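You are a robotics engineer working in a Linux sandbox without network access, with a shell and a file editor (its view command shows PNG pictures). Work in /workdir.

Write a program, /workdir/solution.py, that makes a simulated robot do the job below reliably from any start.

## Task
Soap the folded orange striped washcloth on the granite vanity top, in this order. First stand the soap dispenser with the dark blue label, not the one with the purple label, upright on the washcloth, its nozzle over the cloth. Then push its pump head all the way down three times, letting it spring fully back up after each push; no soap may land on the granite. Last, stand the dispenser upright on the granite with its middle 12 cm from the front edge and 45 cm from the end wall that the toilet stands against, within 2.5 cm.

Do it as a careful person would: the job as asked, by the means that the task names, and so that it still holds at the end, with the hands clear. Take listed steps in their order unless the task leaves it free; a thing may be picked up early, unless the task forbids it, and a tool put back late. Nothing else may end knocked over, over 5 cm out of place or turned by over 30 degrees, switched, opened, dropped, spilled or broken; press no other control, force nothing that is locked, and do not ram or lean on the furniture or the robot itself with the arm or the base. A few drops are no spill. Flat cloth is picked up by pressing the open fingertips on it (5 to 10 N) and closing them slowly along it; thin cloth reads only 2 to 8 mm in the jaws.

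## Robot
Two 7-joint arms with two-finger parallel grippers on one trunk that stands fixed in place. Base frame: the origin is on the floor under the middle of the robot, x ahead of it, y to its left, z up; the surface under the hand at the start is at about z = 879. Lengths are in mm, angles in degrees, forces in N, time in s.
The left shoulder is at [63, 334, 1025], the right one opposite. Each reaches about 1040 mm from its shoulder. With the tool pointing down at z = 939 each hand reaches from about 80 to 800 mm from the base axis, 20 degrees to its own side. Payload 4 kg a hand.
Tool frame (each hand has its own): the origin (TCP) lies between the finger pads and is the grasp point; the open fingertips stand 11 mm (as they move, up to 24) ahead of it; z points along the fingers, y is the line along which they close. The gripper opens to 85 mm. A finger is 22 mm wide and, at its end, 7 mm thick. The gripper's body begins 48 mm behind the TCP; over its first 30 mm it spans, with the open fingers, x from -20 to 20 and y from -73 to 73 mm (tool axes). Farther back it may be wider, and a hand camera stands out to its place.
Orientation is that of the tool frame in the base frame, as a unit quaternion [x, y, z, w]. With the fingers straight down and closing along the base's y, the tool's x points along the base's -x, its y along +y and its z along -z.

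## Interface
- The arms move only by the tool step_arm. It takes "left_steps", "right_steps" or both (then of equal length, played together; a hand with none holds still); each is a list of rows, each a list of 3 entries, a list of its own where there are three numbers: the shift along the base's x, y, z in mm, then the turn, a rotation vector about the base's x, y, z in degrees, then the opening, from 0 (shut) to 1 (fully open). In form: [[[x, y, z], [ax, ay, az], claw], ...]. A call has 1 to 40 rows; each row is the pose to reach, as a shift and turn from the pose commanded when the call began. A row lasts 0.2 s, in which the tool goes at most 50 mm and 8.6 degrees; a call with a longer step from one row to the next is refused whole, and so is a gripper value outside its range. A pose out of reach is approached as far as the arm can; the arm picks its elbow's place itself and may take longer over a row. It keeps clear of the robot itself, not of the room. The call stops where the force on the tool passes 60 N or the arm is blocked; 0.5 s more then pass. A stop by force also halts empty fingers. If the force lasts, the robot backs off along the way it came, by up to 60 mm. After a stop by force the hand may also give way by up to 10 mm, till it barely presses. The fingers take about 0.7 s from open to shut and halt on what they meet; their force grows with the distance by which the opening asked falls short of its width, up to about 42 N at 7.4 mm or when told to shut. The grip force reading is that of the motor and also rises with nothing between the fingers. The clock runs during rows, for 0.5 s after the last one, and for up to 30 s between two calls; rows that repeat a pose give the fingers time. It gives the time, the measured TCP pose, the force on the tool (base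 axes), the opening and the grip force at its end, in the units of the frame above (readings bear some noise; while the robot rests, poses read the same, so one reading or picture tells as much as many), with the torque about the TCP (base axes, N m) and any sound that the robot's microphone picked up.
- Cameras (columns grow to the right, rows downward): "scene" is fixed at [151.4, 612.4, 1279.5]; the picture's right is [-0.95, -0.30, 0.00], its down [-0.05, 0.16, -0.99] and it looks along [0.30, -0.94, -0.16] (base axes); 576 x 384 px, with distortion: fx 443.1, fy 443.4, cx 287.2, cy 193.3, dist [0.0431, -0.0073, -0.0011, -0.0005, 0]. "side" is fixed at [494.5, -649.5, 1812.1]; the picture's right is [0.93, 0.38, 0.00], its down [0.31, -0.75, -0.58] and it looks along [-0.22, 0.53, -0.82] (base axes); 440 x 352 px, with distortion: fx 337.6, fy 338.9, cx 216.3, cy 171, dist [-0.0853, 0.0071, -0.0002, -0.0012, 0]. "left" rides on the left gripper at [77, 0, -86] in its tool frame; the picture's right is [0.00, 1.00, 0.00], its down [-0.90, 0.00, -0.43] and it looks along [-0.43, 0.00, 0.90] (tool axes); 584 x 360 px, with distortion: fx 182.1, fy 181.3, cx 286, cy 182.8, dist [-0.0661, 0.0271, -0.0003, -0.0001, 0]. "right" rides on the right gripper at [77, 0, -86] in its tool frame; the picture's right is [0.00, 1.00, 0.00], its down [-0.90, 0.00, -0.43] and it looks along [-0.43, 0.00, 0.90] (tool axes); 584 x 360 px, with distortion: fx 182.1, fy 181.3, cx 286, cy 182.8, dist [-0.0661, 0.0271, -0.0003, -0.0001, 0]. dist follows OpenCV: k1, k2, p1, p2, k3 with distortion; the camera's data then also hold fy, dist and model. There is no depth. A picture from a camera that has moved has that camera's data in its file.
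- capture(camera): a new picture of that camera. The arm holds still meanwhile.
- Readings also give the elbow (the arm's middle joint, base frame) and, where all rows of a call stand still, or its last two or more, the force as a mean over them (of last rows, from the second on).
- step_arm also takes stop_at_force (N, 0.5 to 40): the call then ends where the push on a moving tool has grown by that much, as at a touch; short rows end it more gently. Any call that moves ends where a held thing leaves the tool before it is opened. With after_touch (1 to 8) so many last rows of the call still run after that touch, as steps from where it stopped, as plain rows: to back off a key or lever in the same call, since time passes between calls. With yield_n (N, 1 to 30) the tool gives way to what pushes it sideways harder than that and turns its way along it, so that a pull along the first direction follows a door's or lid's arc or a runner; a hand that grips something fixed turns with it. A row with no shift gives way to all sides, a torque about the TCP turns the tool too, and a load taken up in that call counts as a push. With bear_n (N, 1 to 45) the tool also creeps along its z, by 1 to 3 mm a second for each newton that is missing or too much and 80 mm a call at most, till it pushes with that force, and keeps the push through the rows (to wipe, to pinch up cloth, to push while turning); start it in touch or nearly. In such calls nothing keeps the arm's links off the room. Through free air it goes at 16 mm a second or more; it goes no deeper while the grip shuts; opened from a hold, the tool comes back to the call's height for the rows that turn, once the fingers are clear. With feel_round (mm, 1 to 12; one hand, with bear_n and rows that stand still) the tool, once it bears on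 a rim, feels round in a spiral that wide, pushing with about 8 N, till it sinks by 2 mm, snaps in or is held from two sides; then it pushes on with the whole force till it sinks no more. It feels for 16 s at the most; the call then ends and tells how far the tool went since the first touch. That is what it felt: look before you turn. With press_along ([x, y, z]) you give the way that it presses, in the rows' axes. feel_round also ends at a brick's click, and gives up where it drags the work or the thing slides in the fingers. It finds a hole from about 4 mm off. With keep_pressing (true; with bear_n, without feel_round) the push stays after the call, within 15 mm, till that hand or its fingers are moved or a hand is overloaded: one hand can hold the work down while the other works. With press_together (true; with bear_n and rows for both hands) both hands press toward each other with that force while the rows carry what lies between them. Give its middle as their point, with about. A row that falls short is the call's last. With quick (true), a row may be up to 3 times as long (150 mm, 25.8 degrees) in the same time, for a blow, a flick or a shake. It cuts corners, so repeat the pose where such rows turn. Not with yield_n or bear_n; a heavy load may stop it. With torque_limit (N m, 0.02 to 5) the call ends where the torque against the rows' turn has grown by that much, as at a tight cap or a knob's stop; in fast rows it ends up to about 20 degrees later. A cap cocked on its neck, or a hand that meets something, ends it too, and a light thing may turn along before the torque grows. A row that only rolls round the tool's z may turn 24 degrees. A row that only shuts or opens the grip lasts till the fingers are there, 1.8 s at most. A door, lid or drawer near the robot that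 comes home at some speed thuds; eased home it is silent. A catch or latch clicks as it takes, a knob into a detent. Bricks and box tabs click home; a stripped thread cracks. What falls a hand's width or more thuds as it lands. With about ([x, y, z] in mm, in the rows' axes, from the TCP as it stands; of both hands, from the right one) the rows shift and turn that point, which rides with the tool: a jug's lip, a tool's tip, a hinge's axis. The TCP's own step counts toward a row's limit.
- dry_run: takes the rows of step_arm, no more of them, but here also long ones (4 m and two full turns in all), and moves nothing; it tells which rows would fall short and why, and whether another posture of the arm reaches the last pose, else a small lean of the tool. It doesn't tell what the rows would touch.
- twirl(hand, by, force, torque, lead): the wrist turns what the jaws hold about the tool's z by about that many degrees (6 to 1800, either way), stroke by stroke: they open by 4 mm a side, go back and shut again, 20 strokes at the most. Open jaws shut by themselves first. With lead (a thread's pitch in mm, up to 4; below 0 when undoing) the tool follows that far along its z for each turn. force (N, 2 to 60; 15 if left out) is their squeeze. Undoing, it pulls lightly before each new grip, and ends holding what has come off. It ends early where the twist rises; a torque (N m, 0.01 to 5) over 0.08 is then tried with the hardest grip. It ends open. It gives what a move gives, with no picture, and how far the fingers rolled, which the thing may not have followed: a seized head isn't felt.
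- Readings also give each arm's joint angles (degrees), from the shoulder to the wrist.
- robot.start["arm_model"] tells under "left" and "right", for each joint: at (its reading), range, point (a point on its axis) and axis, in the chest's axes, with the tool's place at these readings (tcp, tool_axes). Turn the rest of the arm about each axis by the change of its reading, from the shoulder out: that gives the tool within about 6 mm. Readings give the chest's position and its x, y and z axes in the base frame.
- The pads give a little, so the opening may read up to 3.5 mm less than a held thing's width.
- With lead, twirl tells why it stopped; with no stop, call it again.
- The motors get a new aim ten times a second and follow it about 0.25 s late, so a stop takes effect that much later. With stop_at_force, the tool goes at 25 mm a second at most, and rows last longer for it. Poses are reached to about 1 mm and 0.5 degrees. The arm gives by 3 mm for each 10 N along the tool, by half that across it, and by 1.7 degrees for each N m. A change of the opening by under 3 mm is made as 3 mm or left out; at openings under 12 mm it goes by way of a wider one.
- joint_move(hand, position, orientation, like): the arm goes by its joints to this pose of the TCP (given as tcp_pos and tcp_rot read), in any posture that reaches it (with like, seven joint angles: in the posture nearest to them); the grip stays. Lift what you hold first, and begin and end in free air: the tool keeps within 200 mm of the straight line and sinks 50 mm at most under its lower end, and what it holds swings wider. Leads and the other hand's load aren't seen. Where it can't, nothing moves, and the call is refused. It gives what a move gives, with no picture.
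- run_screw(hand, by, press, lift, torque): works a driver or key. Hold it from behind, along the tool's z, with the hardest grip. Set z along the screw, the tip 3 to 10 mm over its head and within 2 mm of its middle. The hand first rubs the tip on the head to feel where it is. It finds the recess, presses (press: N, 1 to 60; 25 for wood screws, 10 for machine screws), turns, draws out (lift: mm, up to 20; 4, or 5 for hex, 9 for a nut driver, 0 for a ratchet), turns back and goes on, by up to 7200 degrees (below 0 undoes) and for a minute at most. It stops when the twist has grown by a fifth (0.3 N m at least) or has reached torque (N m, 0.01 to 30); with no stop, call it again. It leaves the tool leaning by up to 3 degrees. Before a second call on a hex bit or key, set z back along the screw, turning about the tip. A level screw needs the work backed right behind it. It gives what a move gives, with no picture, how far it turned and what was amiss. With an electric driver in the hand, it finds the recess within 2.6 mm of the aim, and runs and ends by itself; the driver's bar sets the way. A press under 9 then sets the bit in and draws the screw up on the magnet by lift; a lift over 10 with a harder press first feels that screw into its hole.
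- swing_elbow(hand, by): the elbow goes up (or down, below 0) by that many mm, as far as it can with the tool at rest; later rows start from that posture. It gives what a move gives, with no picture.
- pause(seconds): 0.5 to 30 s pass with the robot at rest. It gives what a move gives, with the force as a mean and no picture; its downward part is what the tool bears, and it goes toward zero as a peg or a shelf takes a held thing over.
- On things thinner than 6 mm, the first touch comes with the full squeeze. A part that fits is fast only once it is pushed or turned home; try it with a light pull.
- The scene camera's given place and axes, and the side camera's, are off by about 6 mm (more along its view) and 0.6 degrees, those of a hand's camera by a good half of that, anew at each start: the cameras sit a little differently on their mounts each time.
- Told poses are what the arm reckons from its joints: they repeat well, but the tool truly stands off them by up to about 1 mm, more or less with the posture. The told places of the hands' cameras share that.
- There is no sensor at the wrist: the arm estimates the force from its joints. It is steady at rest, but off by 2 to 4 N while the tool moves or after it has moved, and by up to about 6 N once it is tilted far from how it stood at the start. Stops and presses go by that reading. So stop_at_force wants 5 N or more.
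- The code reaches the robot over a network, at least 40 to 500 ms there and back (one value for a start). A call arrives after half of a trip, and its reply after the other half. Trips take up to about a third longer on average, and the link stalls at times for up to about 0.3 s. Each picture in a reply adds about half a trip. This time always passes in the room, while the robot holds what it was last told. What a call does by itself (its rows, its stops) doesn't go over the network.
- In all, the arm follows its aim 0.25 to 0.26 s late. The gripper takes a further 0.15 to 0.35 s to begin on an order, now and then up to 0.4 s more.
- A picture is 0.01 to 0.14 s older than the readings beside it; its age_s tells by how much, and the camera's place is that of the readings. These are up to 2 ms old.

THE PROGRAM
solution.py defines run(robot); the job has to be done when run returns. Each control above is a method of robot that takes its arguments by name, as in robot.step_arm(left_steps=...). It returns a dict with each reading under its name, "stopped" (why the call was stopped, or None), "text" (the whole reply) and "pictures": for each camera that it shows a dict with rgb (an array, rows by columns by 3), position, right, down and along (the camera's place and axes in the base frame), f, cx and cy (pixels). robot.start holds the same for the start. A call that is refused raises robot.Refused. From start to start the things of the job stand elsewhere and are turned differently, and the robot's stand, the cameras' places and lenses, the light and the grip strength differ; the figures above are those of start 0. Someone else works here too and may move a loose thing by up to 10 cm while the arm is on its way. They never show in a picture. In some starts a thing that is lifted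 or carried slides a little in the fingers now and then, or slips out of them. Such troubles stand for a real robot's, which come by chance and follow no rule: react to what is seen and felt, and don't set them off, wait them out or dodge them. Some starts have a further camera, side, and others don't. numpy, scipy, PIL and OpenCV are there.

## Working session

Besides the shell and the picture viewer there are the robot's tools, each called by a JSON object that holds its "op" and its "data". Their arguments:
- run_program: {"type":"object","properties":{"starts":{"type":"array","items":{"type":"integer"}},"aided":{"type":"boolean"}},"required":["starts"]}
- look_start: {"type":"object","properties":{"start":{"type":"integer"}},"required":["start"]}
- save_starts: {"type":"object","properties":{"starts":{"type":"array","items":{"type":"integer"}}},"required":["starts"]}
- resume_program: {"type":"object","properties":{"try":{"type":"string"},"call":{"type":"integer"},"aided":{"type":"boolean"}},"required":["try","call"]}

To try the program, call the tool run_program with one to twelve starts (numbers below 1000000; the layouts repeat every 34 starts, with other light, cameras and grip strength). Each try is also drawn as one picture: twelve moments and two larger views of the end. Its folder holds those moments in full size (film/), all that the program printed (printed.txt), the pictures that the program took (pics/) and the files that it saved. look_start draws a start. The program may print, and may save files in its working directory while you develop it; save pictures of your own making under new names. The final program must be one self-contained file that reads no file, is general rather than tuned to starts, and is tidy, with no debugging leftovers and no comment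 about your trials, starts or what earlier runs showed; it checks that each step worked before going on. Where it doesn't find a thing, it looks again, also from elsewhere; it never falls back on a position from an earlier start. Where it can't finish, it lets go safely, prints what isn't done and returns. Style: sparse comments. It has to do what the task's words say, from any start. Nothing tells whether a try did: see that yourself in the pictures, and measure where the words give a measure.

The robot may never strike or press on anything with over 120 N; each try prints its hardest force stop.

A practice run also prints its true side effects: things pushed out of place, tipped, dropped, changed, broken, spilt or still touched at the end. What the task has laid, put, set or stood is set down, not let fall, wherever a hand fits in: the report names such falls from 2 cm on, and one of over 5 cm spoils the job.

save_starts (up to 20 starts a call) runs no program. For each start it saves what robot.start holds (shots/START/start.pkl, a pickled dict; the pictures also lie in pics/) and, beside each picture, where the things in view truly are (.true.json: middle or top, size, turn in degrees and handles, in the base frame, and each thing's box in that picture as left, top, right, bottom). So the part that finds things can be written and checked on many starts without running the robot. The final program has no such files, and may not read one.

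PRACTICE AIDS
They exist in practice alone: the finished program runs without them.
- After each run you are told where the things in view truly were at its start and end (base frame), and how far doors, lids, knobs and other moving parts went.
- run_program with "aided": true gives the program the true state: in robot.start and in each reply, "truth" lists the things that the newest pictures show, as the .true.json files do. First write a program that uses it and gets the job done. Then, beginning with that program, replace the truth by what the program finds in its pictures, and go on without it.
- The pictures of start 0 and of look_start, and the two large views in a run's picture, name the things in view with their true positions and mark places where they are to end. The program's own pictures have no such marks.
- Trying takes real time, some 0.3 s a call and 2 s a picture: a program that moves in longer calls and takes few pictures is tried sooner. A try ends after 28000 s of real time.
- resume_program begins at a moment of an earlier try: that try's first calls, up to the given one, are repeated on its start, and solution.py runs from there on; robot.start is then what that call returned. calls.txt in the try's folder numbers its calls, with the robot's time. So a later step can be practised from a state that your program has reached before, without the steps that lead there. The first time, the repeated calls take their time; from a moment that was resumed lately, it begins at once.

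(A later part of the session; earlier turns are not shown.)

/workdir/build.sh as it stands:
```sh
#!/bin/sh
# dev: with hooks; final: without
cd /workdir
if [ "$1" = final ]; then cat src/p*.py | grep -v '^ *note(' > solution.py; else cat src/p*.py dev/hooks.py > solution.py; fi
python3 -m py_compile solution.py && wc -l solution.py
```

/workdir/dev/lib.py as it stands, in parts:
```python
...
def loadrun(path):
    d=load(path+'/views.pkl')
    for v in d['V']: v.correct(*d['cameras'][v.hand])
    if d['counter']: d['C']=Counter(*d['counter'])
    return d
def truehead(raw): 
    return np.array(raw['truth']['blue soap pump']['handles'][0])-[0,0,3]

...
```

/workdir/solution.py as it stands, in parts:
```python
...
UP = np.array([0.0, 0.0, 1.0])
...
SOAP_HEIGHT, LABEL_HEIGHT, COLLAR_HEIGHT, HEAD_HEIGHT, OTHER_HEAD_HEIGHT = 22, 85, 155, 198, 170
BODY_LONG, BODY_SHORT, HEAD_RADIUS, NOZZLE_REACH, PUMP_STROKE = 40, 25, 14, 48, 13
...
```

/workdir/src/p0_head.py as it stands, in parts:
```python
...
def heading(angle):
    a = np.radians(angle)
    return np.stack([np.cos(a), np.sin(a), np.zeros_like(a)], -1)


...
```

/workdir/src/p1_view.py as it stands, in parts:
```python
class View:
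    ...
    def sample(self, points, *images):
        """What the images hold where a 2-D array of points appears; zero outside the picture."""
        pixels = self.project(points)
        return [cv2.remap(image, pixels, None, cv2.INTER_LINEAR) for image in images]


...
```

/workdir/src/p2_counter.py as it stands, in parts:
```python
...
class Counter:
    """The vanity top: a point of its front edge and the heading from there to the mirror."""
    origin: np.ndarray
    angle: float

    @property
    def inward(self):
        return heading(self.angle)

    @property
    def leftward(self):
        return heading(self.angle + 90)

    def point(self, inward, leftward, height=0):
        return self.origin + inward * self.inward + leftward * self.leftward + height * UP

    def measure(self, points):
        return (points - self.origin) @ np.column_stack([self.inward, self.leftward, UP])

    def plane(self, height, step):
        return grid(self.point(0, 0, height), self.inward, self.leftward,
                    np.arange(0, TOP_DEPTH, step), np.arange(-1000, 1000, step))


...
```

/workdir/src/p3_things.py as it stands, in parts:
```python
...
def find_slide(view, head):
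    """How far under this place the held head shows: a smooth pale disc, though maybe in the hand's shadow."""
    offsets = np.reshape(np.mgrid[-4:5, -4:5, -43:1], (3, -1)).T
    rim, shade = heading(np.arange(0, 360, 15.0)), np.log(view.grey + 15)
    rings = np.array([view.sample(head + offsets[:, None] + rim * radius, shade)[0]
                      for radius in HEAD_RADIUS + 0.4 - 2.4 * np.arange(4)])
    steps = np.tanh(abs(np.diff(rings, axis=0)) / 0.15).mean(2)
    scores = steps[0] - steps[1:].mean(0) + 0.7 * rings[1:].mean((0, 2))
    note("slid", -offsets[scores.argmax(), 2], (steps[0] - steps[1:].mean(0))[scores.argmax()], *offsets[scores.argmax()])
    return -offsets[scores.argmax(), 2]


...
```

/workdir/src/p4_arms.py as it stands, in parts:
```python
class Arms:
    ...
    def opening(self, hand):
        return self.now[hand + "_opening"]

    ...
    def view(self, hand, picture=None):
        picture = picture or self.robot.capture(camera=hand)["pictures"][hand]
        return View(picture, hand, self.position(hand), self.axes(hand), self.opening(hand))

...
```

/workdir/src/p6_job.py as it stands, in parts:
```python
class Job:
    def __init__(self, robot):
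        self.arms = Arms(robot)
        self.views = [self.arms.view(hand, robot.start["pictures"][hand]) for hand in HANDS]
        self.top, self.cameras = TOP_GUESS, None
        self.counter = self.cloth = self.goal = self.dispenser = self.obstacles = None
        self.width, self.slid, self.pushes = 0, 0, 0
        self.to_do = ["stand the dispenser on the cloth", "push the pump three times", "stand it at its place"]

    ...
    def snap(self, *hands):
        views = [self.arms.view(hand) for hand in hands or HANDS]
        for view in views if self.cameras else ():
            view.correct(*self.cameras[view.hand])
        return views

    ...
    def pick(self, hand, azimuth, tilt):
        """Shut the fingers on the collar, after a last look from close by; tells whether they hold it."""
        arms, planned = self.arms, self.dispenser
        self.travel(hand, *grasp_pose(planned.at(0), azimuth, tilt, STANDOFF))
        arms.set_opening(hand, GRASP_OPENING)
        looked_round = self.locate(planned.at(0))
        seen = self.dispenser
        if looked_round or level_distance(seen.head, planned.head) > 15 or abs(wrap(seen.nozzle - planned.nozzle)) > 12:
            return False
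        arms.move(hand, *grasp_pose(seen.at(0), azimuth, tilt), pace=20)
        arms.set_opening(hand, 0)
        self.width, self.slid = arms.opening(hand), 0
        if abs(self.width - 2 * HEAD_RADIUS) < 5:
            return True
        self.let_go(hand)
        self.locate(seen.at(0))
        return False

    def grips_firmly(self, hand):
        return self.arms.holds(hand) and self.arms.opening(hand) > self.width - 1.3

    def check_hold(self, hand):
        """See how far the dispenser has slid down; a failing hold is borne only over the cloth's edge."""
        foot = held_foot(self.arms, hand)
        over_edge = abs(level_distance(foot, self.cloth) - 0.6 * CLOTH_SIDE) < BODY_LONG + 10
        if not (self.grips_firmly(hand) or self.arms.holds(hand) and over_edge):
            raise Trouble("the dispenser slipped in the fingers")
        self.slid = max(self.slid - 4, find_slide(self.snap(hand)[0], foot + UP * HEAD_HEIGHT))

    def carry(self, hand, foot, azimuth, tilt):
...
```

```bash
cd /workdir && cat > dev/t21.py <<'E'
exec(open('/workdir/dev/lib.py').read())
def sc(view, head):
    offsets = np.reshape(np.mgrid[-9:10, -9:10, -43:1], (3, -1)).T
    rim, shade = heading(np.arange(0, 360, 15.0)), np.log(view.grey + 15)
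    rings = np.array([view.sample(head + offsets[:, None] + rim * radius, shade)[0]
                      for radius in HEAD_RADIUS + 0.4 - 2.4 * np.arange(4)])
    steps = np.tanh(abs(np.diff(rings, axis=0)) / 0.15).mean(2)
    return offsets, steps[0] - steps[1:].mean(0) + 0.7 * rings[1:].mean((0, 2))
res={p:[] for p in (0,0.01,0.02,0.03,0.05,1)}
for r in sorted(glob.glob('runs/01[789]_*/views.pkl')+glob.glob('runs/02[2-7]_*/views.pkl')):
    r=r[:-10]; d=loadrun(r)
    for i,v in enumerate(d['views']):
        if 25.5<v['opening']<30: 
            R=Rotation.from_quat(v['rot']).as_matrix(); e=np.array(v['tcp'])+8*R[:,2]+UP*43
            t=e[2]-truehead(v)[2]; o,s=sc(d['V'][i],e)
            for p in res:
                k=(s-p*np.maximum(0,np.linalg.norm(o[:,:2],axis=1)-3)).argmax()
                res[p].append((r,i,-o[k,2],round(t),o[k,:2].tolist()))
for p,o in res.items(): print(p,len(o),[x for x in o if abs(x[2]-np.clip(x[3],0,43))>8][:8])
E
time python3 dev/t21.py
```

```text
0 373 [('runs/018_start78', 14, np.int64(33), -2, [-9, -2]), ('runs/018_start78', 16, np.int64(33), -2, [-9, -2]), ('runs/018_start82', 19, np.int64(43), 3, [7, -5]), ('runs/018_start83', 13, np.int64(42), 0, [-7, -3]), ('runs/018_start84', 13, np.int64(43), -1, [-9, -5]), ('runs/018_start84', 15, np.int64(43), -1, [-8, -6]), ('runs/019_start86', 12, np.int64(42), 0, [-6, -4])]
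0.01 373 [('runs/018_start78', 14, np.int64(33), -2, [-9, -2]), ('runs/018_start78', 16, np.int64(33), -2, [-9, -2]), ('runs/018_start83', 13, np.int64(42), 0, [-7, -3]), ('runs/018_start84', 13, np.int64(43), -1, [-9, -5]), ('runs/018_start84', 15, np.int64(43), -1, [-8, -6])]
0.02 373 [('runs/018_start83', 13, np.int64(42), 0, [-7, -3])]
0.03 373 []
0.05 373 []
1 373 [('runs/022_start103', 12, np.int64(16), 28, [2, 2]), ('runs/022_start103', 13, np.int64(18), 28, [2, 2]), ('runs/022_start103', 14, np.int64(19), 28, [2, 2]), ('runs/022_start103', 15, np.int64(16), 28, [2, 2]), ('runs/022_start103', 17, np.int64(18), 28, [2, 2]), ('runs/022_start103', 45, np.int64(26), 3, [0, -3]), ('runs/022_start103', 48, np.int64(18), 3, [0, -3])]
real	0m38.410s
user	0m38.505s
sys	0m1.196s
```

```bash
cd /workdir && python3 - <<'E'
import re
p='src/p3_things.py'; s=open(p).read()
s=s.replace("np.mgrid[-4:5, -4:5, -43:1]","np.mgrid[-9:10, -9:10, -43:1]")
s=s.replace("""    scores = steps[0] - steps[1:].mean(0) + 0.7 * rings[1:].mean((0, 2))
""","""    astray = np.maximum(0, np.linalg.norm(offsets[:, :2], axis=1) - 3)
    scores = steps[0] - steps[1:].mean(0) + 0.7 * rings[1:].mean((0, 2)) - 0.04 * astray
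""")
open(p,'w').write(s)
p='src/p6_job.py'; s=open(p).read()
s=s.replace("self.width, self.slid, self.pushes = 0, 0, 0","self.width, self.slides, self.pushes = 0, [0], 0")
s=s.replace("self.width, self.slid = arms.opening(hand), 0","self.width, self.slides = arms.opening(hand), [0, 0]")
s=s.replace("""        self.slid = max(self.slid - 4, find_slide(self.snap(hand)[0], foot + UP * HEAD_HEIGHT))
""","""        self.slides.append(find_slide(self.snap(hand)[0], foot + UP * HEAD_HEIGHT))
""")
s=s.replace("""    def grips_firmly(self, hand):
""","""    @property
    def slid(self):
        return max(self.slides[-1], np.median(self.slides[-3:]))

    def grips_firmly(self, hand):
""")
open(p,'w').write(s)
E
cat dev/rig.py rig.sh; ./build.sh
```

```text
# ---- test rig: resume with a known scene, loosen the grip once during the carry ----
def run(robot):
    d = _pickle.load(open(_SRC + '/views.pkl', 'rb')); st = _pickle.load(open('/workdir/shots/0/start.pkl', 'rb'))
    px = _Proxy(robot); px.start = dict(robot.start, arm_model=st['arm_model'], pictures={h: robot.capture(camera=h)['pictures'][h] for h in HANDS})
    _S['truth'] = dict(d['truth']); px._see(robot.start); _S['events'].clear()
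    job = Job(px); job.arms.asked = {h: 0 if job.arms.opening(h) < 30 else 50 for h in HANDS}
    job.cameras, job.top, job.counter, job.obstacles = d['cameras'], d['top'], Counter(*d['counter']), d['obstacles']
    job.views = []; job.goal = _true_goal(); job.cloth = np.array(d['truth']['orange washcloth']['centre']) + [0, 0, 8.]
    home = None
    carry0, state = Job.check_hold, dict(n=0, at=None)
    def check(self, hand):
        state['n'] += 1
        if state['n'] == state['at']:
            a = self.arms; a.asked[hand] = 31; a.play(hand, np.zeros((1, 3))); a.asked[hand] = 0; a.play(hand, np.zeros((1, 3))); _event('loosened')
        return carry0(self, hand)
    Job.check_hold = check
    try:
        job.locate(job.cloth); del _S['events'][:]
        for onto, at in _PLAN:
            state.update(n=0, at=at); _event(f'== onto {onto} at {at}')
            job.stand(onto_cloth=onto)
    except Exception: print(_tb.format_exc()[-500:])
    print('\n'.join(_S['events'][:22])); open('log.txt', 'w').write('\n'.join(_L) + '\n')
    _pickle.dump(dict(d, views=_S['views']), open('views.pkl', 'wb'))
#!/bin/sh
cd /workdir; (cat src/p*.py dev/hooks.py; echo "_SRC, _PLAN = '/workdir/runs/$1', $2"; cat dev/rig.py) > solution.py; python3 -m py_compile solution.py
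1106 solution.py
```

{"op": "run_program", "data": {"starts": [241,140,37,85,87,88], "aided": true}}

```text
start 241: the program ran to its end; ended at 132 s after 89 calls; force stops 0; side effects: soap blue pump was pressed out of turn; picture: runs/028_start241/film.png
truly, at the start (base frame, mm): blue soap bottle middle [770.0, 251.0, 961.0], turned -100.0 degrees; orange washcloth middle [783.0, 44.0, 890.0], its own corners [[775.0, 179.0, 882.0], [762.0, 171.0, 887.0], [759.0, 173.0, 893.0], [787.0, 169.0, 897.0]], 27% lying open; blue soap pump middle [762.0, 252.0, 1072.0], slid to -0.0 (shut 0.0, open 13.0); vanity top top [1004.0, -99.0, 879.0], turned -135.0 degrees; wipes tub lid middle [304.0, 695.0, 1094.0], turned to -0.0 degrees (shut 0.0, open 120.0); bathroom spray trigger middle [442.0, 680.0, 1087.0], turned to -0.0 degrees (shut 0.0, open 22.0); wipes tub middle [305.0, 697.0, 984.0], turned -35.0 degrees; glass spray trigger middle [493.0, 796.0, 1115.0], turned to -0.0 degrees (shut 0.0, open 22.0); bathroom spray middle [433.0, 716.0, 1009.0], turned 15.0 degrees; glass spray middle [477.0, 830.0, 1023.0], turned 25.0 degrees
truly, at the end (base frame, mm): blue soap bottle middle [784.0, 49.0, 979.0], turned -132.0 degrees; orange washcloth middle [783.0, 44.0, 890.0], its own corners [[775.0, 179.0, 882.0], [761.0, 171.0, 887.0], [760.0, 172.0, 893.0], [787.0, 168.0, 897.0]], 27% lying open; blue soap pump middle [779.0, 52.0, 1091.0], slid to -0.0 (shut 0.0, open 13.0); vanity top top [1004.0, -99.0, 879.0], turned -135.0 degrees; tall plastic cup middle [948.0, 275.0, 963.0], turned -80.0 degrees; lilac soap pump middle [923.0, 398.0, 1044.0], slid to -0.0 (shut 0.0, open 13.0); lilac soap bottle middle [931.0, 399.0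, 947.0], turned -85.0 degrees
truly, parts that move: blue soap pump slides from 0 (shut) to 13 (open) mm: -0 at the start, -0 to 13 on the way, -0 at the end; wipes tub lid turns from 0 (shut) to 120 (open) degrees: -0 at the start, -0 to -0 on the way, -0 at the end; bathroom spray trigger turns from 0 (shut) to 22 (open) degrees: -0 at the start, -0 to -0 on the way, -0 at the end; glass spray trigger turns from 0 (shut) to 22 (open) degrees: -0 at the start, -0 to -0 on the way, -0 at the end; hot faucet handle turns from 0 (shut) to 75 (open) degrees: 0 at the start, 0 to 0 on the way, 0 at the end; cold faucet handle turns from 0 (shut) to 75 (open) degrees: 0 at the start, 0 to 0 on the way, 0 at the end; sink drain lift rod slides from 0 (shut) to 24 (open) mm: -0 at the start, -0 to -0 on the way, -0 at the end; lilac soap pump slides from 0 (shut) to 13 (open) mm: -0 at the start, -0 to -0 on the way, -0 at the end
Stopped: the pump head was not felt to go from its top to its end stop. Not done: push the pump three times; stand it at its place.
plans ['r60/65/28'] l-21/40 cpu 6 mem 280 trust [1.0, 1.0] goal [5, -3, 1] end [-171.0, 155.0] maxerr [3.6, 2.4, 2.0, 5.3] bottoms 1 at 24N max 28N still [1.0, 1.0] held [0.8, -1.1]
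t=128 ['stops so far: 1', 'stopped in row 4 (left hand): the arm was blocked; the commanded pose is now the measured one']
t=131 ['stops so far: 1']
t=132 ['stops so far: 1']

start 140: the program ran to its end; ended at 197 s after 148 calls; force stops 0; side effects: none; picture: runs/028_start140/film.png
truly, at the start (base frame, mm): blue soap bottle middle [682.0, 176.0, 961.0], turned -145.0 degrees; orange washcloth middle [335.0, -73.0, 890.0], its own corners [[425.0, 29.0, 882.0], [409.0, 32.0, 887.0], [409.0, 35.0, 893.0], [426.0, 13.0, 897.0]], 27% lying open; blue soap pump middle [678.0, 181.0, 1072.0], slid to -0.0 (shut 0.0, open 13.0); vanity top top [390.0, -330.0, 879.0], turned 180.0 degrees; lilac soap pump middle [684.0, 79.0, 1044.0], slid to -0.0 (shut 0.0, open 13.0); tall plastic cup middle [615.0, -26.0, 963.0], turned -125.0 degrees
truly, at the end (base frame, mm): blue soap bottle middle [353.0, -301.0, 961.0], turned -143.0 degrees; orange washcloth middle [335.0, -73.0, 890.0], its own corners [[425.0, 29.0, 882.0], [409.0, 32.0, 887.0], [409.0, 35.0, 893.0], [426.0, 12.0, 897.0]], 27% lying open; blue soap pump middle [348.0, -295.0, 1072.0], slid to -0.0 (shut 0.0, open 13.0); vanity top top [390.0, -330.0, 879.0], turned 180.0 degrees; paper towel roll middle [534.0, -514.0, 1023.0], turned 180.0 degrees; paper towel stand middle [534.0, -514.0, 1040.0], turned -145.0 degrees; lilac soap pump middle [684.0, 79.0, 1044.0], slid to -0.0 (shut 0.0, open 13.0); cold faucet handle middle [677.0, 262.0, 944.0], turned to 3.1 degrees (shut 0.0, open 75.0)
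truly, parts that move: blue soap pump slides from 0 (shut) to 13 (open) mm: -0 at the start, -0 to 13 on the way, -0 at the end; lilac soap pump slides from 0 (shut) to 13 (open) mm: -0 at the start, -0 to -0 on the way, -0 at the end; cold faucet handle turns from 0 (shut) to 75 (open) degrees: 0.1 at the start, 0.1 to 3.1 on the way, 3.1 at the end; bathroom spray trigger turns from 0 (shut) to 22 (open) degrees: -0 at the start, -0 to -0 on the way, -0 at the end; hot faucet handle turns from 0 (shut) to 75 (open) degrees: 0 at the start, 0 to 0 on the way, 0 at the end; sink drain lift rod slides from 0 (shut) to 24 (open) mm: -0 at the start, -0 to -0 on the way, -0 at the end; glass spray trigger turns from 0 (shut) to 22 (open) degrees: -0 at the start, -0 to -0 on the way, -0 at the end; wipes tub lid turns from 0 (shut) to 120 (open) degrees: -0 at the start, -0 to -0 on the way, -0 at the end
Done: the cloth is soaped and the dispenser stands at its place.
plans ['r49/40/44', 'r44/40/47'] r44/0 cpu 10 mem 307 trust [1.0, 1.0] goal [3, -1, 2] end [3.0, -1.0] maxerr [3.5, 2.9, 3.0, 4.0] bottoms 3 at 31N max 51N still [0.8, 1.0] held [0.5, -2.7]
t=58 slide [-0.0, -1.0, -1.0, 3.0, 0.0]
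t=71 slide [-1.0, -0.0, -6.0, 1.0, 1.0]

start 37: the program ran to its end; ended at 102 s after 88 calls; force stops 0; side effects: soap blue tipped; soap blue on the floor; soap blue was dropped, not set down; picture: runs/028_start37/film.png
truly, at the start (base frame, mm): blue soap bottle middle [770.0, 251.0, 961.0], turned -100.0 degrees; orange washcloth middle [783.0, 44.0, 890.0], its own corners [[775.0, 179.0, 882.0], [762.0, 171.0, 887.0], [759.0, 173.0, 893.0], [787.0, 169.0, 897.0]], 27% lying open; blue soap pump middle [762.0, 252.0, 1072.0], slid to -0.0 (shut 0.0, open 13.0); vanity top top [1004.0, -99.0, 879.0], turned -135.0 degrees
truly, at the end (base frame, mm): blue soap bottle middle [519.0, -305.0, 24.0], turned 70.0 degrees; orange washcloth middle [783.0, 44.0, 890.0], its own corners [[775.0, 179.0, 882.0], [762.0, 171.0, 887.0], [759.0, 173.0, 893.0], [787.0, 169.0, 897.0]], 27% lying open; blue soap pump middle [414.0, -267.0, 25.0], slid to -0.0 (shut 0.0, open 13.0); vanity top top [1004.0, -99.0, 879.0], turned -135.0 degrees; bathroom spray trigger middle [442.0, 680.0, 1087.0], turned to -0.0 degrees (shut 0.0, open 22.0); cold faucet handle middle [789.0, 523.0, 944.0], turned to 0.0 degrees (shut 0.0, open 75.0); hot faucet handle middle [698.0, 613.0, 944.0], turned to 0.0 degrees (shut 0.0, open 75.0); lilac soap pump middle [923.0, 398.0, 1044.0], slid to -0.0 (shut 0.0, open 13.0); glass spray trigger middle [493.0, 796.0, 1115.0], turned to -0.0 degrees (shut 0.0, open 22.0); wipes tub lid middle [304.0, 695.0, 1094.0], turned to -0.0 degrees (shut 0.0, open 120.0); bathroom spray middle [433.0, 716.0, 1009.0], turned 15.0 degrees
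truly, parts that move: blue soap pump slides from 0 (shut) to 13 (open) mm: -0 at the start, -0 to -0 on the way, -0 at the end; bathroom spray trigger turns from 0 (shut) to 22 (open) degrees: -0 at the start, -0 to -0 on the way, -0 at the end; hot faucet handle turns from 0 (shut) to 75 (open) degrees: 0 at the start, 0 to 0 on the way, 0 at the end; glass spray trigger turns from 0 (shut) to 22 (open) degrees: -0 at the start, -0 to -0 on the way, -0 at the end; wipes tub lid turns from 0 (shut) to 120 (open) degrees: -0 at the start, -0 to -0 on the way, -0 at the end; cold faucet handle turns from 0 (shut) to 75 (open) degrees: 0 at the start, 0 to 0 on the way, 0 at the end; sink drain lift rod slides from 0 (shut) to 24 (open) mm: -0 at the start, -0 to -0 on the way, -0 at the end; lilac soap pump slides from 0 (shut) to 13 (open) mm: -0 at the start, -0 to -0 on the way, -0 at the end
Stopped: the blue dispenser was not seen standing. Not done: stand the dispenser on the cloth; push the pump three times; stand it at its place.
plans ['r60/65/28'] None cpu 9 mem 309 trust [0.93, 0.69] goal [4, -3, 1] end [-436.0, -199.0] maxerr [1.3, 3.9, 4.0, 18.6] bottoms 0 at 0N max 0N still [0, 0] held [0.4, -36.8]
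t=42 had to look again
t=83 moved blue soap bottle [-93.0, -26.0, 34.0] yaw -130.0>-135.0 tilt 12
t=83 moved blue soap bottle [17.0, -6.0, 2.0] yaw -135.0>-131.0 tilt 4
t=83 moved blue soap bottle [-26.0, 7.0, -1.0] yaw -131.0>-135.0 tilt 15
t=83 moved blue soap bottle [15.0, -7.0, 0.0] yaw -135.0>-134.0 tilt 8
t=88 moved blue soap bottle [-4.0, 0.0, -1.0] yaw -134.0>-136.0 tilt 9
t=88 moved blue soap bottle [6.0, 6.0, 0.0] yaw -136.0>-137.0 tilt 9
t=89 moved blue soap bottle [1.0, 1.0, 27.0] yaw -137.0>-137.0 tilt 9
t=91 ['heard: thud, thud']
t=91 moved blue soap bottle [-181.0, -275.0, -971.0] yaw -137.0>-127.0 tilt 66
t=91 moved blue soap bottle [-11.0, -25.0, -47.0] yaw -127.0>167.0 tilt 89
t=91 moved blue soap bottle [-24.0, -22.0, -4.0] yaw 167.0>98.0 tilt 100
t=91 moved blue soap bottle [42.0, -12.0, -14.0] yaw 98.0>70.0 tilt 93

start 85: the program ran to its end; ended at 197 s after 143 calls; force stops 0; side effects: none; picture: runs/028_start85/film.png
truly, at the start (base frame, mm): blue soap bottle middle [652.0, 165.0, 961.0], turned -145.0 degrees; orange washcloth middle [335.0, -73.0, 890.0], its own corners [[425.0, 29.0, 882.0], [409.0, 32.0, 887.0], [409.0, 35.0, 893.0], [426.0, 13.0, 897.0]], 27% lying open; blue soap pump middle [648.0, 171.0, 1072.0], slid to -0.0 (shut 0.0, open 13.0); vanity top top [390.0, -330.0, 879.0], turned 180.0 degrees; lilac soap pump middle [684.0, 79.0, 1044.0], slid to -0.0 (shut 0.0, open 13.0); mini hair clip jaw middle [465.0, 8.0, 884.0], turned to -0.0 degrees (shut 0.0, open 55.0); tall plastic cup middle [615.0, -26.0, 963.0], turned -125.0 degrees; mini hair clip jaw middle [500.0, -40.0, 884.0], turned to -0.0 degrees (shut 0.0, open 55.0); paper towel roll middle [534.0, -514.0, 1023.0], turned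 180.0 degrees
truly, at the end (base frame, mm): blue soap bottle middle [351.0, -299.0, 961.0], turned -148.0 degrees; orange washcloth middle [335.0, -73.0, 890.0], its own corners [[425.0, 29.0, 882.0], [409.0, 32.0, 887.0], [409.0, 35.0, 893.0], [426.0, 12.0, 897.0]], 27% lying open; blue soap pump middle [347.0, -293.0, 1072.0], slid to -0.0 (shut 0.0, open 13.0); vanity top top [390.0, -330.0, 879.0], turned 180.0 degrees; paper towel roll middle [534.0, -514.0, 1023.0], turned 180.0 degrees; paper towel stand middle [534.0, -514.0, 1040.0], turned -145.0 degrees; bathroom outlet reset button middle [289.0, -743.0, 1146.0], slid to -0.0 (shut 0.0, open 3.0); lilac soap pump middle [684.0, 79.0, 1044.0], slid to -0.0 (shut 0.0, open 13.0); mini hair clip jaw middle [465.0, 8.0, 884.0], turned to -0.0 degrees (shut 0.0, open 55.0)
truly, parts that move: blue soap pump slides from 0 (shut) to 13 (open) mm: -0 at the start, -0 to 13 on the way, -0 at the end; lilac soap pump slides from 0 (shut) to 13 (open) mm: -0 at the start, -0 to -0 on the way, -0 at the end; mini hair clip jaw turns from 0 (shut) to 55 (open) degrees: -0 at the start, -0 to -0 on the way, -0 at the end; mini hair clip jaw turns from 0 (shut) to 55 (open) degrees: -0 at the start, -0 to -0 on the way, -0 at the end; cold faucet handle turns from 0 (shut) to 75 (open) degrees: 0 at the start, 0 to 0 on the way, 0 at the end; bathroom spray trigger turns from 0 (shut) to 22 (open) degrees: -0 at the start, -0 to -0 on the way, -0 at the end; hot faucet handle turns from 0 (shut) to 75 (open) degrees: 0 at the start, 0 to 0 on the way, 0 at the end; sink drain lift rod slides from 0 (shut) to 24 (open) mm: -0 at the start, -0 to -0 on the way, -0 at the end
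Done: the cloth is soaped and the dispenser stands at its place.
plans ['r70/35/64', 'r44/40/47'] r44/0 cpu 9 mem 306 trust [1.0, 1.0] goal [-1, 1, 1] end [1.0, 1.0] maxerr [2.7, 2.8, 3.0, 2.5] bottoms 3 at 24N max 49N still [0.8, 1.0] held [0.4, -4.2]

start 87: the program ran to its end; ended at 157 s after 138 calls; force stops 0; side effects: none; picture: runs/028_start87/film.png
truly, at the start (base frame, mm): blue soap bottle middle [652.0, 165.0, 961.0], turned -145.0 degrees; orange washcloth middle [335.0, -73.0, 890.0], its own corners [[425.0, 29.0, 882.0], [409.0, 32.0, 887.0], [409.0, 35.0, 893.0], [426.0, 13.0, 897.0]], 27% lying open; blue soap pump middle [648.0, 171.0, 1072.0], slid to -0.0 (shut 0.0, open 13.0); vanity top top [390.0, -330.0, 879.0], turned 180.0 degrees; wipes tub lid middle [457.0, 727.0, 1094.0], turned to -0.0 degrees (shut 0.0, open 120.0); bathroom spray trigger middle [544.0, 618.0, 1087.0], turned to -0.0 degrees (shut 0.0, open 22.0); wipes tub middle [458.0, 727.0, 984.0], turned -80.0 degrees; bathroom spray middle [563.0, 650.0, 1009.0], turned -30.0 degrees; glass spray trigger middle [662.0, 664.0, 1115.0], turned to -0.0 degrees (shut 0.0, open 22.0); tall plastic cup middle [615.0, -26.0, 963.0], turned -125.0 degrees
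truly, at the end (base frame, mm): blue soap bottle middle [350.0, -303.0, 961.0], turned -149.0 degrees; orange washcloth middle [335.0, -73.0, 890.0], its own corners [[425.0, 29.0, 882.0], [409.0, 32.0, 887.0], [409.0, 35.0, 893.0], [426.0, 12.0, 897.0]], 27% lying open; blue soap pump middle [346.0, -296.0, 1072.0], slid to -0.0 (shut 0.0, open 13.0); vanity top top [390.0, -330.0, 879.0], turned 180.0 degrees; paper towel roll middle [534.0, -514.0, 1023.0], turned 180.0 degrees; paper towel stand middle [534.0, -514.0, 1040.0], turned -145.0 degrees; lilac soap pump middle [684.0, 79.0, 1044.0], slid to -0.0 (shut 0.0, open 13.0); cold faucet handle middle [677.0, 262.0, 944.0], turned to 0.0 degrees (shut 0.0, open 75.0)
truly, parts that move: blue soap pump slides from 0 (shut) to 13 (open) mm: -0 at the start, -0 to 13 on the way, -0 at the end; wipes tub lid turns from 0 (shut) to 120 (open) degrees: -0 at the start, -0 to -0 on the way, -0 at the end; bathroom spray trigger turns from 0 (shut) to 22 (open) degrees: -0 at the start, -0 to -0 on the way, -0 at the end; glass spray trigger turns from 0 (shut) to 22 (open) degrees: -0 at the start, -0 to -0 on the way, -0 at the end; lilac soap pump slides from 0 (shut) to 13 (open) mm: -0 at the start, -0 to -0 on the way, -0 at the end; cold faucet handle turns from 0 (shut) to 75 (open) degrees: 0 at the start, 0 to 0 on the way, 0 at the end; hot faucet handle turns from 0 (shut) to 75 (open) degrees: 0 at the start, 0 to 0 on the way, 0 at the end; sink drain lift rod slides from 0 (shut) to 24 (open) mm: -0 at the start, -0 to -0 on the way, -0 at the end
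Done: the cloth is soaped and the dispenser stands at its place.
plans ['r70/35/64', 'r43/40/46'] r43/0 cpu 9 mem 305 trust [1.0, 1.0] goal [2, -3, 0] end [0.0, -3.0] maxerr [3.0, 2.3, 2.0, 4.4] bottoms 3 at 20N max 40N still [0.5, 1.0] held [0.5, -5.0]

start 88: the program ran to its end; ended at 209 s after 139 calls; force stops 0; side effects: none; picture: runs/028_start88/film.png
truly, at the start (base frame, mm): blue soap bottle middle [652.0, 165.0, 961.0], turned -145.0 degrees; orange washcloth middle [335.0, -73.0, 890.0], its own corners [[425.0, 29.0, 882.0], [409.0, 32.0, 887.0], [409.0, 35.0, 893.0], [426.0, 13.0, 897.0]], 27% lying open; blue soap pump middle [648.0, 171.0, 1072.0], slid to -0.0 (shut 0.0, open 13.0); vanity top top [390.0, -330.0, 879.0], turned 180.0 degrees; mini hair clip jaw middle [500.0, -40.0, 884.0], turned to -0.0 degrees (shut 0.0, open 55.0); lilac soap pump middle [684.0, 79.0, 1044.0], slid to -0.0 (shut 0.0, open 13.0); mini hair clip jaw middle [465.0, 8.0, 884.0], turned to -0.0 degrees (shut 0.0, open 55.0); tall plastic cup middle [615.0, -26.0, 963.0], turned -125.0 degrees; paper towel roll middle [534.0, -514.0, 1023.0], turned 180.0 degrees
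truly, at the end (base frame, mm): blue soap bottle middle [351.0, -299.0, 961.0], turned -153.0 degrees; orange washcloth middle [335.0, -73.0, 890.0], its own corners [[425.0, 29.0, 882.0], [409.0, 32.0, 887.0], [409.0, 35.0, 893.0], [426.0, 12.0, 897.0]], 27% lying open; blue soap pump middle [348.0, -292.0, 1072.0], slid to -0.0 (shut 0.0, open 13.0); vanity top top [390.0, -330.0, 879.0], turned 180.0 degrees; paper towel roll middle [534.0, -514.0, 1023.0], turned 180.0 degrees; paper towel stand middle [534.0, -514.0, 1040.0], turned -145.0 degrees; lilac soap pump middle [684.0, 79.0, 1044.0], slid to -0.0 (shut 0.0, open 13.0); mini hair clip jaw middle [465.0, 8.0, 884.0], turned to -0.0 degrees (shut 0.0, open 55.0); cold faucet handle middle [677.0, 262.0, 944.0], turned to 0.0 degrees (shut 0.0, open 75.0)
truly, parts that move: blue soap pump slides from 0 (shut) to 13 (open) mm: -0 at the start, -0 to 13 on the way, -0 at the end; mini hair clip jaw turns from 0 (shut) to 55 (open) degrees: -0 at the start, -0 to -0 on the way, -0 at the end; lilac soap pump slides from 0 (shut) to 13 (open) mm: -0 at the start, -0 to -0 on the way, -0 at the end; mini hair clip jaw turns from 0 (shut) to 55 (open) degrees: -0 at the start, -0 to -0 on the way, -0 at the end; cold faucet handle turns from 0 (shut) to 75 (open) degrees: 0 at the start, 0 to 0 on the way, 0 at the end; bathroom spray trigger turns from 0 (shut) to 22 (open) degrees: -0 at the start, -0 to -0 on the way, -0 at the end; hot faucet handle turns from 0 (shut) to 75 (open) degrees: 0 at the start, 0 to 0 on the way, 0 at the end; sink drain lift rod slides from 0 (shut) to 24 (open) mm: -0 at the start, -0 to -0 on the way, -0 at the end
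Done: the cloth is soaped and the dispenser stands at its place.
plans ['r70/35/64', 'r54/40/47'] r44/0 cpu 9 mem 304 trust [1.0, 1.0] goal [0, 2, 1] end [1.0, 1.0] maxerr [1.9, 1.9, 1.0, 2.6] bottoms 3 at 32N max 53N still [0.8, 1.0] held [0.4, -4.9]
```

```bash
cd /workdir && grep -v capture runs/028_start37/log.txt | cut -c1-200 | sed -n 25,140p
```

```text
   cloth 0.95
   soap 0.37
   head 0.33 769.87 250.34 1081.11
> watch ['left', [756.0, 235.0, 880.0]] {'skip': 0}
25 step_arm left t=40.9 p=[543.7, 445.9, 1240.4] F=[-0.8, -1.8, -0.1] o=50.4/0.1 q=[-26, 16, 20, 69, -50, 94, 86] 
> watch ['right', [756.0, 235.0, 880.0]] {'skip': 0}
27 step_arm right t=42.1 p=[605.5, -24.9, 1238.7] F=[2.3, 1.0, -1.5] o=50.4/0.1 q=[-19, 33, -71, 62, 16, 62, 22] 
   cloth 0.95
   cloth 0.95
   soap 0.39
   head 0.68 769.56 250.74 1080.92
   nozzle 166.00 1.52 0.30
!! had to look again
   ERR head -0.44 -0.26 3.92 nozzle -4.00 cloth -1.77 5.30
   head 0.83 933.15 397.66 1049.87
> choose_grasp [[781.0, 49.0, 898.0]] {'skip': 0}
> watch ['left', [770.0, 251.0, 883.0], [781.0, 49.0, 898.0]] 
31 step_arm left t=45.7 p=[493.2, 433.3, 1239.3] F=[-1.0, -2.3, 0.0] o=50.4/0.0 q=[-31, 9, 20, 85, -56, 93, 96] 
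   grasp right 59.62 65 28.11
> pick ['right', 60.0, 65] 
33 step_arm right t=48.6 p=[724.3, 173.8, 1159.4] F=[3.0, 1.2, -0.2] o=50.4/0.0 q=[4, 52, -59, 58, 24, 26, 21] 
34 step_arm right t=50.0 p=[724.5, 173.3, 1079.4] F=[2.4, 1.6, -0.7] o=50.4/0.1 q=[3, 56, -57, 66, 25, 15, 22] 
> locate [[770.0, 251.0, 883.0]] 
   cloth 1.12
   cloth 1.02
   soap 0.29
   head 0.48 771.35 250.93 1078.83
   nozzle 170.00 0.69 0.14
   ERR head 1.35 -0.07 1.83 nozzle 0.00 cloth -10.02 15.63
37 step_arm right t=53.2 p=[767.8, 245.9, 1038.9] F=[3.0, 1.5, -0.7] o=50.4/0.0 q=[14, 67, -56, 47, 30, 21, 22] 
38 step_arm right t=55.2 p=[768.0, 245.6, 1039.1] F=[2.7, 1.7, -0.7] o=26.8/38.5 q=[14, 66, -56, 47, 30, 21, 22] 
   rel 6.18 0.16 -78.10 -159.43 1.00
> carry ['right', [771.0, 251.0, 881.0], 60.0, 65] 
39 step_arm right t=56.9 p=[766.9, 245.1, 1082.9] F=[1.7, 2.0, -3.6] o=26.8/38.9 q=[15, 64, -57, 43, 28, 26, 23] 
> check_hold ['right'] 
   slid 0 0.35 2 -2 0 true 1.5
> carry ['right', [757.0, 172.0, 881.0], 60.0, 65] 
41 step_arm right t=58.9 p=[762.4, 218.3, 1081.5] F=[2.7, 1.9, -2.9] o=26.8/38.8 q=[11, 62, -58, 49, 28, 24, 24] 
> check_hold ['right'] 
   slid 0 0.44 3 -2 0 true 1.1
43 step_arm right t=60.4 p=[759.0, 192.1, 1083.1] F=[2.6, 1.6, -1.7] o=26.8/38.8 q=[7, 61, -59, 55, 27, 22, 23] 
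> check_hold ['right'] 
   slid 1 0.53 2 -2 -1 true 1.7
45 step_arm right t=62.2 p=[753.8, 166.1, 1082.7] F=[2.9, 1.8, -1.5] o=26.8/39.2 q=[2, 59, -60, 60, 27, 20, 24] 
> check_hold ['right'] 
   slid 0 0.47 2 -3 0 true 1.3
> carry ['right', [765.0, 116.0, 889.0], 44.0, 65] 
47 step_arm right t=64.1 p=[757.1, 138.9, 1082.6] F=[3.3, 2.9, -1.6] o=26.8/38.6 q=[4, 52, -48, 68, 25, 11, 13] 
> check_hold ['right'] 
   slid 0 0.54 1 -2 0 true 2.2
49 step_arm right t=65.9 p=[759.9, 110.2, 1081.7] F=[2.8, 3.0, -0.3] o=26.8/38.2 q=[9, 45, -34, 74, 21, 3, 4] 
> check_hold ['right'] 
   slid 0 0.39 1 -1 0 true 1.3
> carry ['right', [773.0, 60.0, 898.0], 28.0, 65] 
51 step_arm right t=67.7 p=[763.1, 83.4, 1083.5] F=[4.5, 0.8, -0.7] o=26.8/39.1 q=[19, 39, -16, 79, 15, -1, -4] 
> check_hold ['right'] 
   slid 0 0.48 0 -1 0 true 2.1
53 step_arm right t=69.5 p=[766.7, 55.6, 1081.8] F=[3.3, 2.5, -0.2] o=26.8/38.8 q=[30, 36, 2, 82, 7, -4, -8] 
> check_hold ['right'] 
   slid 37 0.41 0 -1 -37 true 1.4
55 step_arm right t=71.2 p=[767.2, 56.1, 1118.9] F=[3.3, 2.1, -2.3] o=26.8/39.3 q=[29, 34, 1, 79, 8, 1, -8] 
> check_hold ['right'] 
   slid 0 0.38 -2 0 0 true 1.6
   cloth 0.97
   cloth 1.00
> carry ['right', [781.0, 50.0, 898.0], 28.0, 65] 
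59 step_arm right t=74.2 p=[774.1, 46.6, 1082.1] F=[4.7, 2.5, -2.5] o=26.8/39.0 q=[28, 36, 0, 82, 8, -3, -8] 
> check_hold ['right'] 
   slid 36 0.43 0 -2 -36 true 1.7
61 step_arm right t=76.0 p=[774.8, 46.0, 1118.5] F=[1.3, 2.5, -1.2] o=26.8/38.9 q=[26, 34, -3, 79, 9, 1, -7] 
> check_hold ['right'] 
   slid 38 0.46 1 -1 -38 true 1.2
   cloth 0.97
   cloth 0.97
> set_down ['right'] 
65 step_arm right t=80.1 p=[775.3, 46.7, 1093.5] F=[4.0, 2.3, -1.3] o=26.8/38.9 q=[27, 36, -1, 81, 8, -2, -7] 
> let_go ['right'] 
66 step_arm right t=81.4 p=[775.8, 46.6, 1094.5] F=[3.8, 3.3, -1.5] o=50.4/0.0 q=[27, 36, -1, 81, 8, -2, -7] 
   released [778.0, 56.0, 999.0] -130.00 1
67 step_arm right t=83.3 p=[703.2, 7.6, 1131.4] F=[4.3, 2.7, -0.5] o=50.4/0.0 q=[26, 24, -1, 95, 8, -4, -7] 
!! moved blue soap bottle [-93.0, -26.0, 34.0] yaw -130.0>-135.0 tilt 12
> locate [[782.0, 50.0, 935.0]] 
!! moved blue soap bottle [17.0, -6.0, 2.0] yaw -135.0>-131.0 tilt 4
!! moved blue soap bottle [-26.0, 7.0, -1.0] yaw -131.0>-135.0 tilt 15
   cloth 1.09
   cloth 1.00
   soap 0.58
   head 0.13 684.72 0.76 1082.82
> watch ['left', [782.0, 50.0, 935.0]] {'skip': 0}
!! moved blue soap bottle [15.0, -7.0, 0.0] yaw -135.0>-134.0 tilt 8
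71 step_arm left t=87.7 p=[631.3, 310.8, 1240.1] F=[1.5, -1.5, 2.2] o=50.4/0.1 q=[-14, 26, 11, 54, -50, 93, 78] 
!! moved blue soap bottle [-4.0, 0.0, -1.0] yaw -134.0>-136.0 tilt 9
> watch ['right', [782.0, 50.0, 935.0]] {'skip': 0}
!! moved blue soap bottle [6.0, 6.0, 0.0] yaw -136.0>-137.0 tilt 9
73 step_arm right t=88.8 p=[704.0, 7.5, 1157.9] F=[1.5, 1.5, -1.3] o=50.4/0.1 q=[25, 22, -3, 92, 8, 1, -7] 
!! moved blue soap bottle [1.0, 1.0, 27.0] yaw -137.0>-137.0 tilt 9
74 step_arm right t=91.3 p=[568.5, -161.7, 1242.5] F=[2.8, 1.0, 0.2] o=50.4/0.0 q=[-38, 9, -49, 80, -22, 58, 42] 
!! ['heard: thud, thud']
!! moved blue soap bottle [-181.0, -275.0, -971.0] yaw -137.0>-127.0 tilt 66
!! moved blue soap bottle [-11.0, -25.0, -47.0] yaw -127.0>167.0 tilt 89
!! moved blue soap bottle [-24.0, -22.0, -4.0] yaw 167.0>98.0 tilt 100
   cloth 1.01
   cloth 1.00
   soap 0.26
   head 0.13 684.67 0.60 1084.40
> watch ['left', [782.0, 50.0, 935.0]] {'skip': 3}
!! moved blue soap bottle [42.0, -12.0, -14.0] yaw 98.0>70.0 tilt 93
78 step_arm left t=94.8 p=[607.3, 352.1, 1239.1] F=[0.6, -3.1, 0.9] o=50.4/0.0 q=[-21, 23, 11, 62, -53, 93, 85] 
> watch ['right', [782.0, 50.0, 935.0]] {'skip': 3}
80 step_arm right t=96.6 p=[606.6, -251.9, 1240.3] F=[2.3, 1.4, -0.2] o=50.4/0.1 q=[-46, 26, -52, 67, -23, 72, 65] 
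   cloth 1.03
   cloth 1.02
   soap 0.16
   head 0.14 685.06 1.19 1079.08
> watch ['left', [782.0, 50.0, 935.0]] {'skip': 6}
84 step_arm left t=99.5 p=[581.4, 396.3, 1239.9] F=[-1.3, -2.0, 0.9] o=50.4/0.1 q=[-28, 20, 12, 70, -57, 92, 91] 
```

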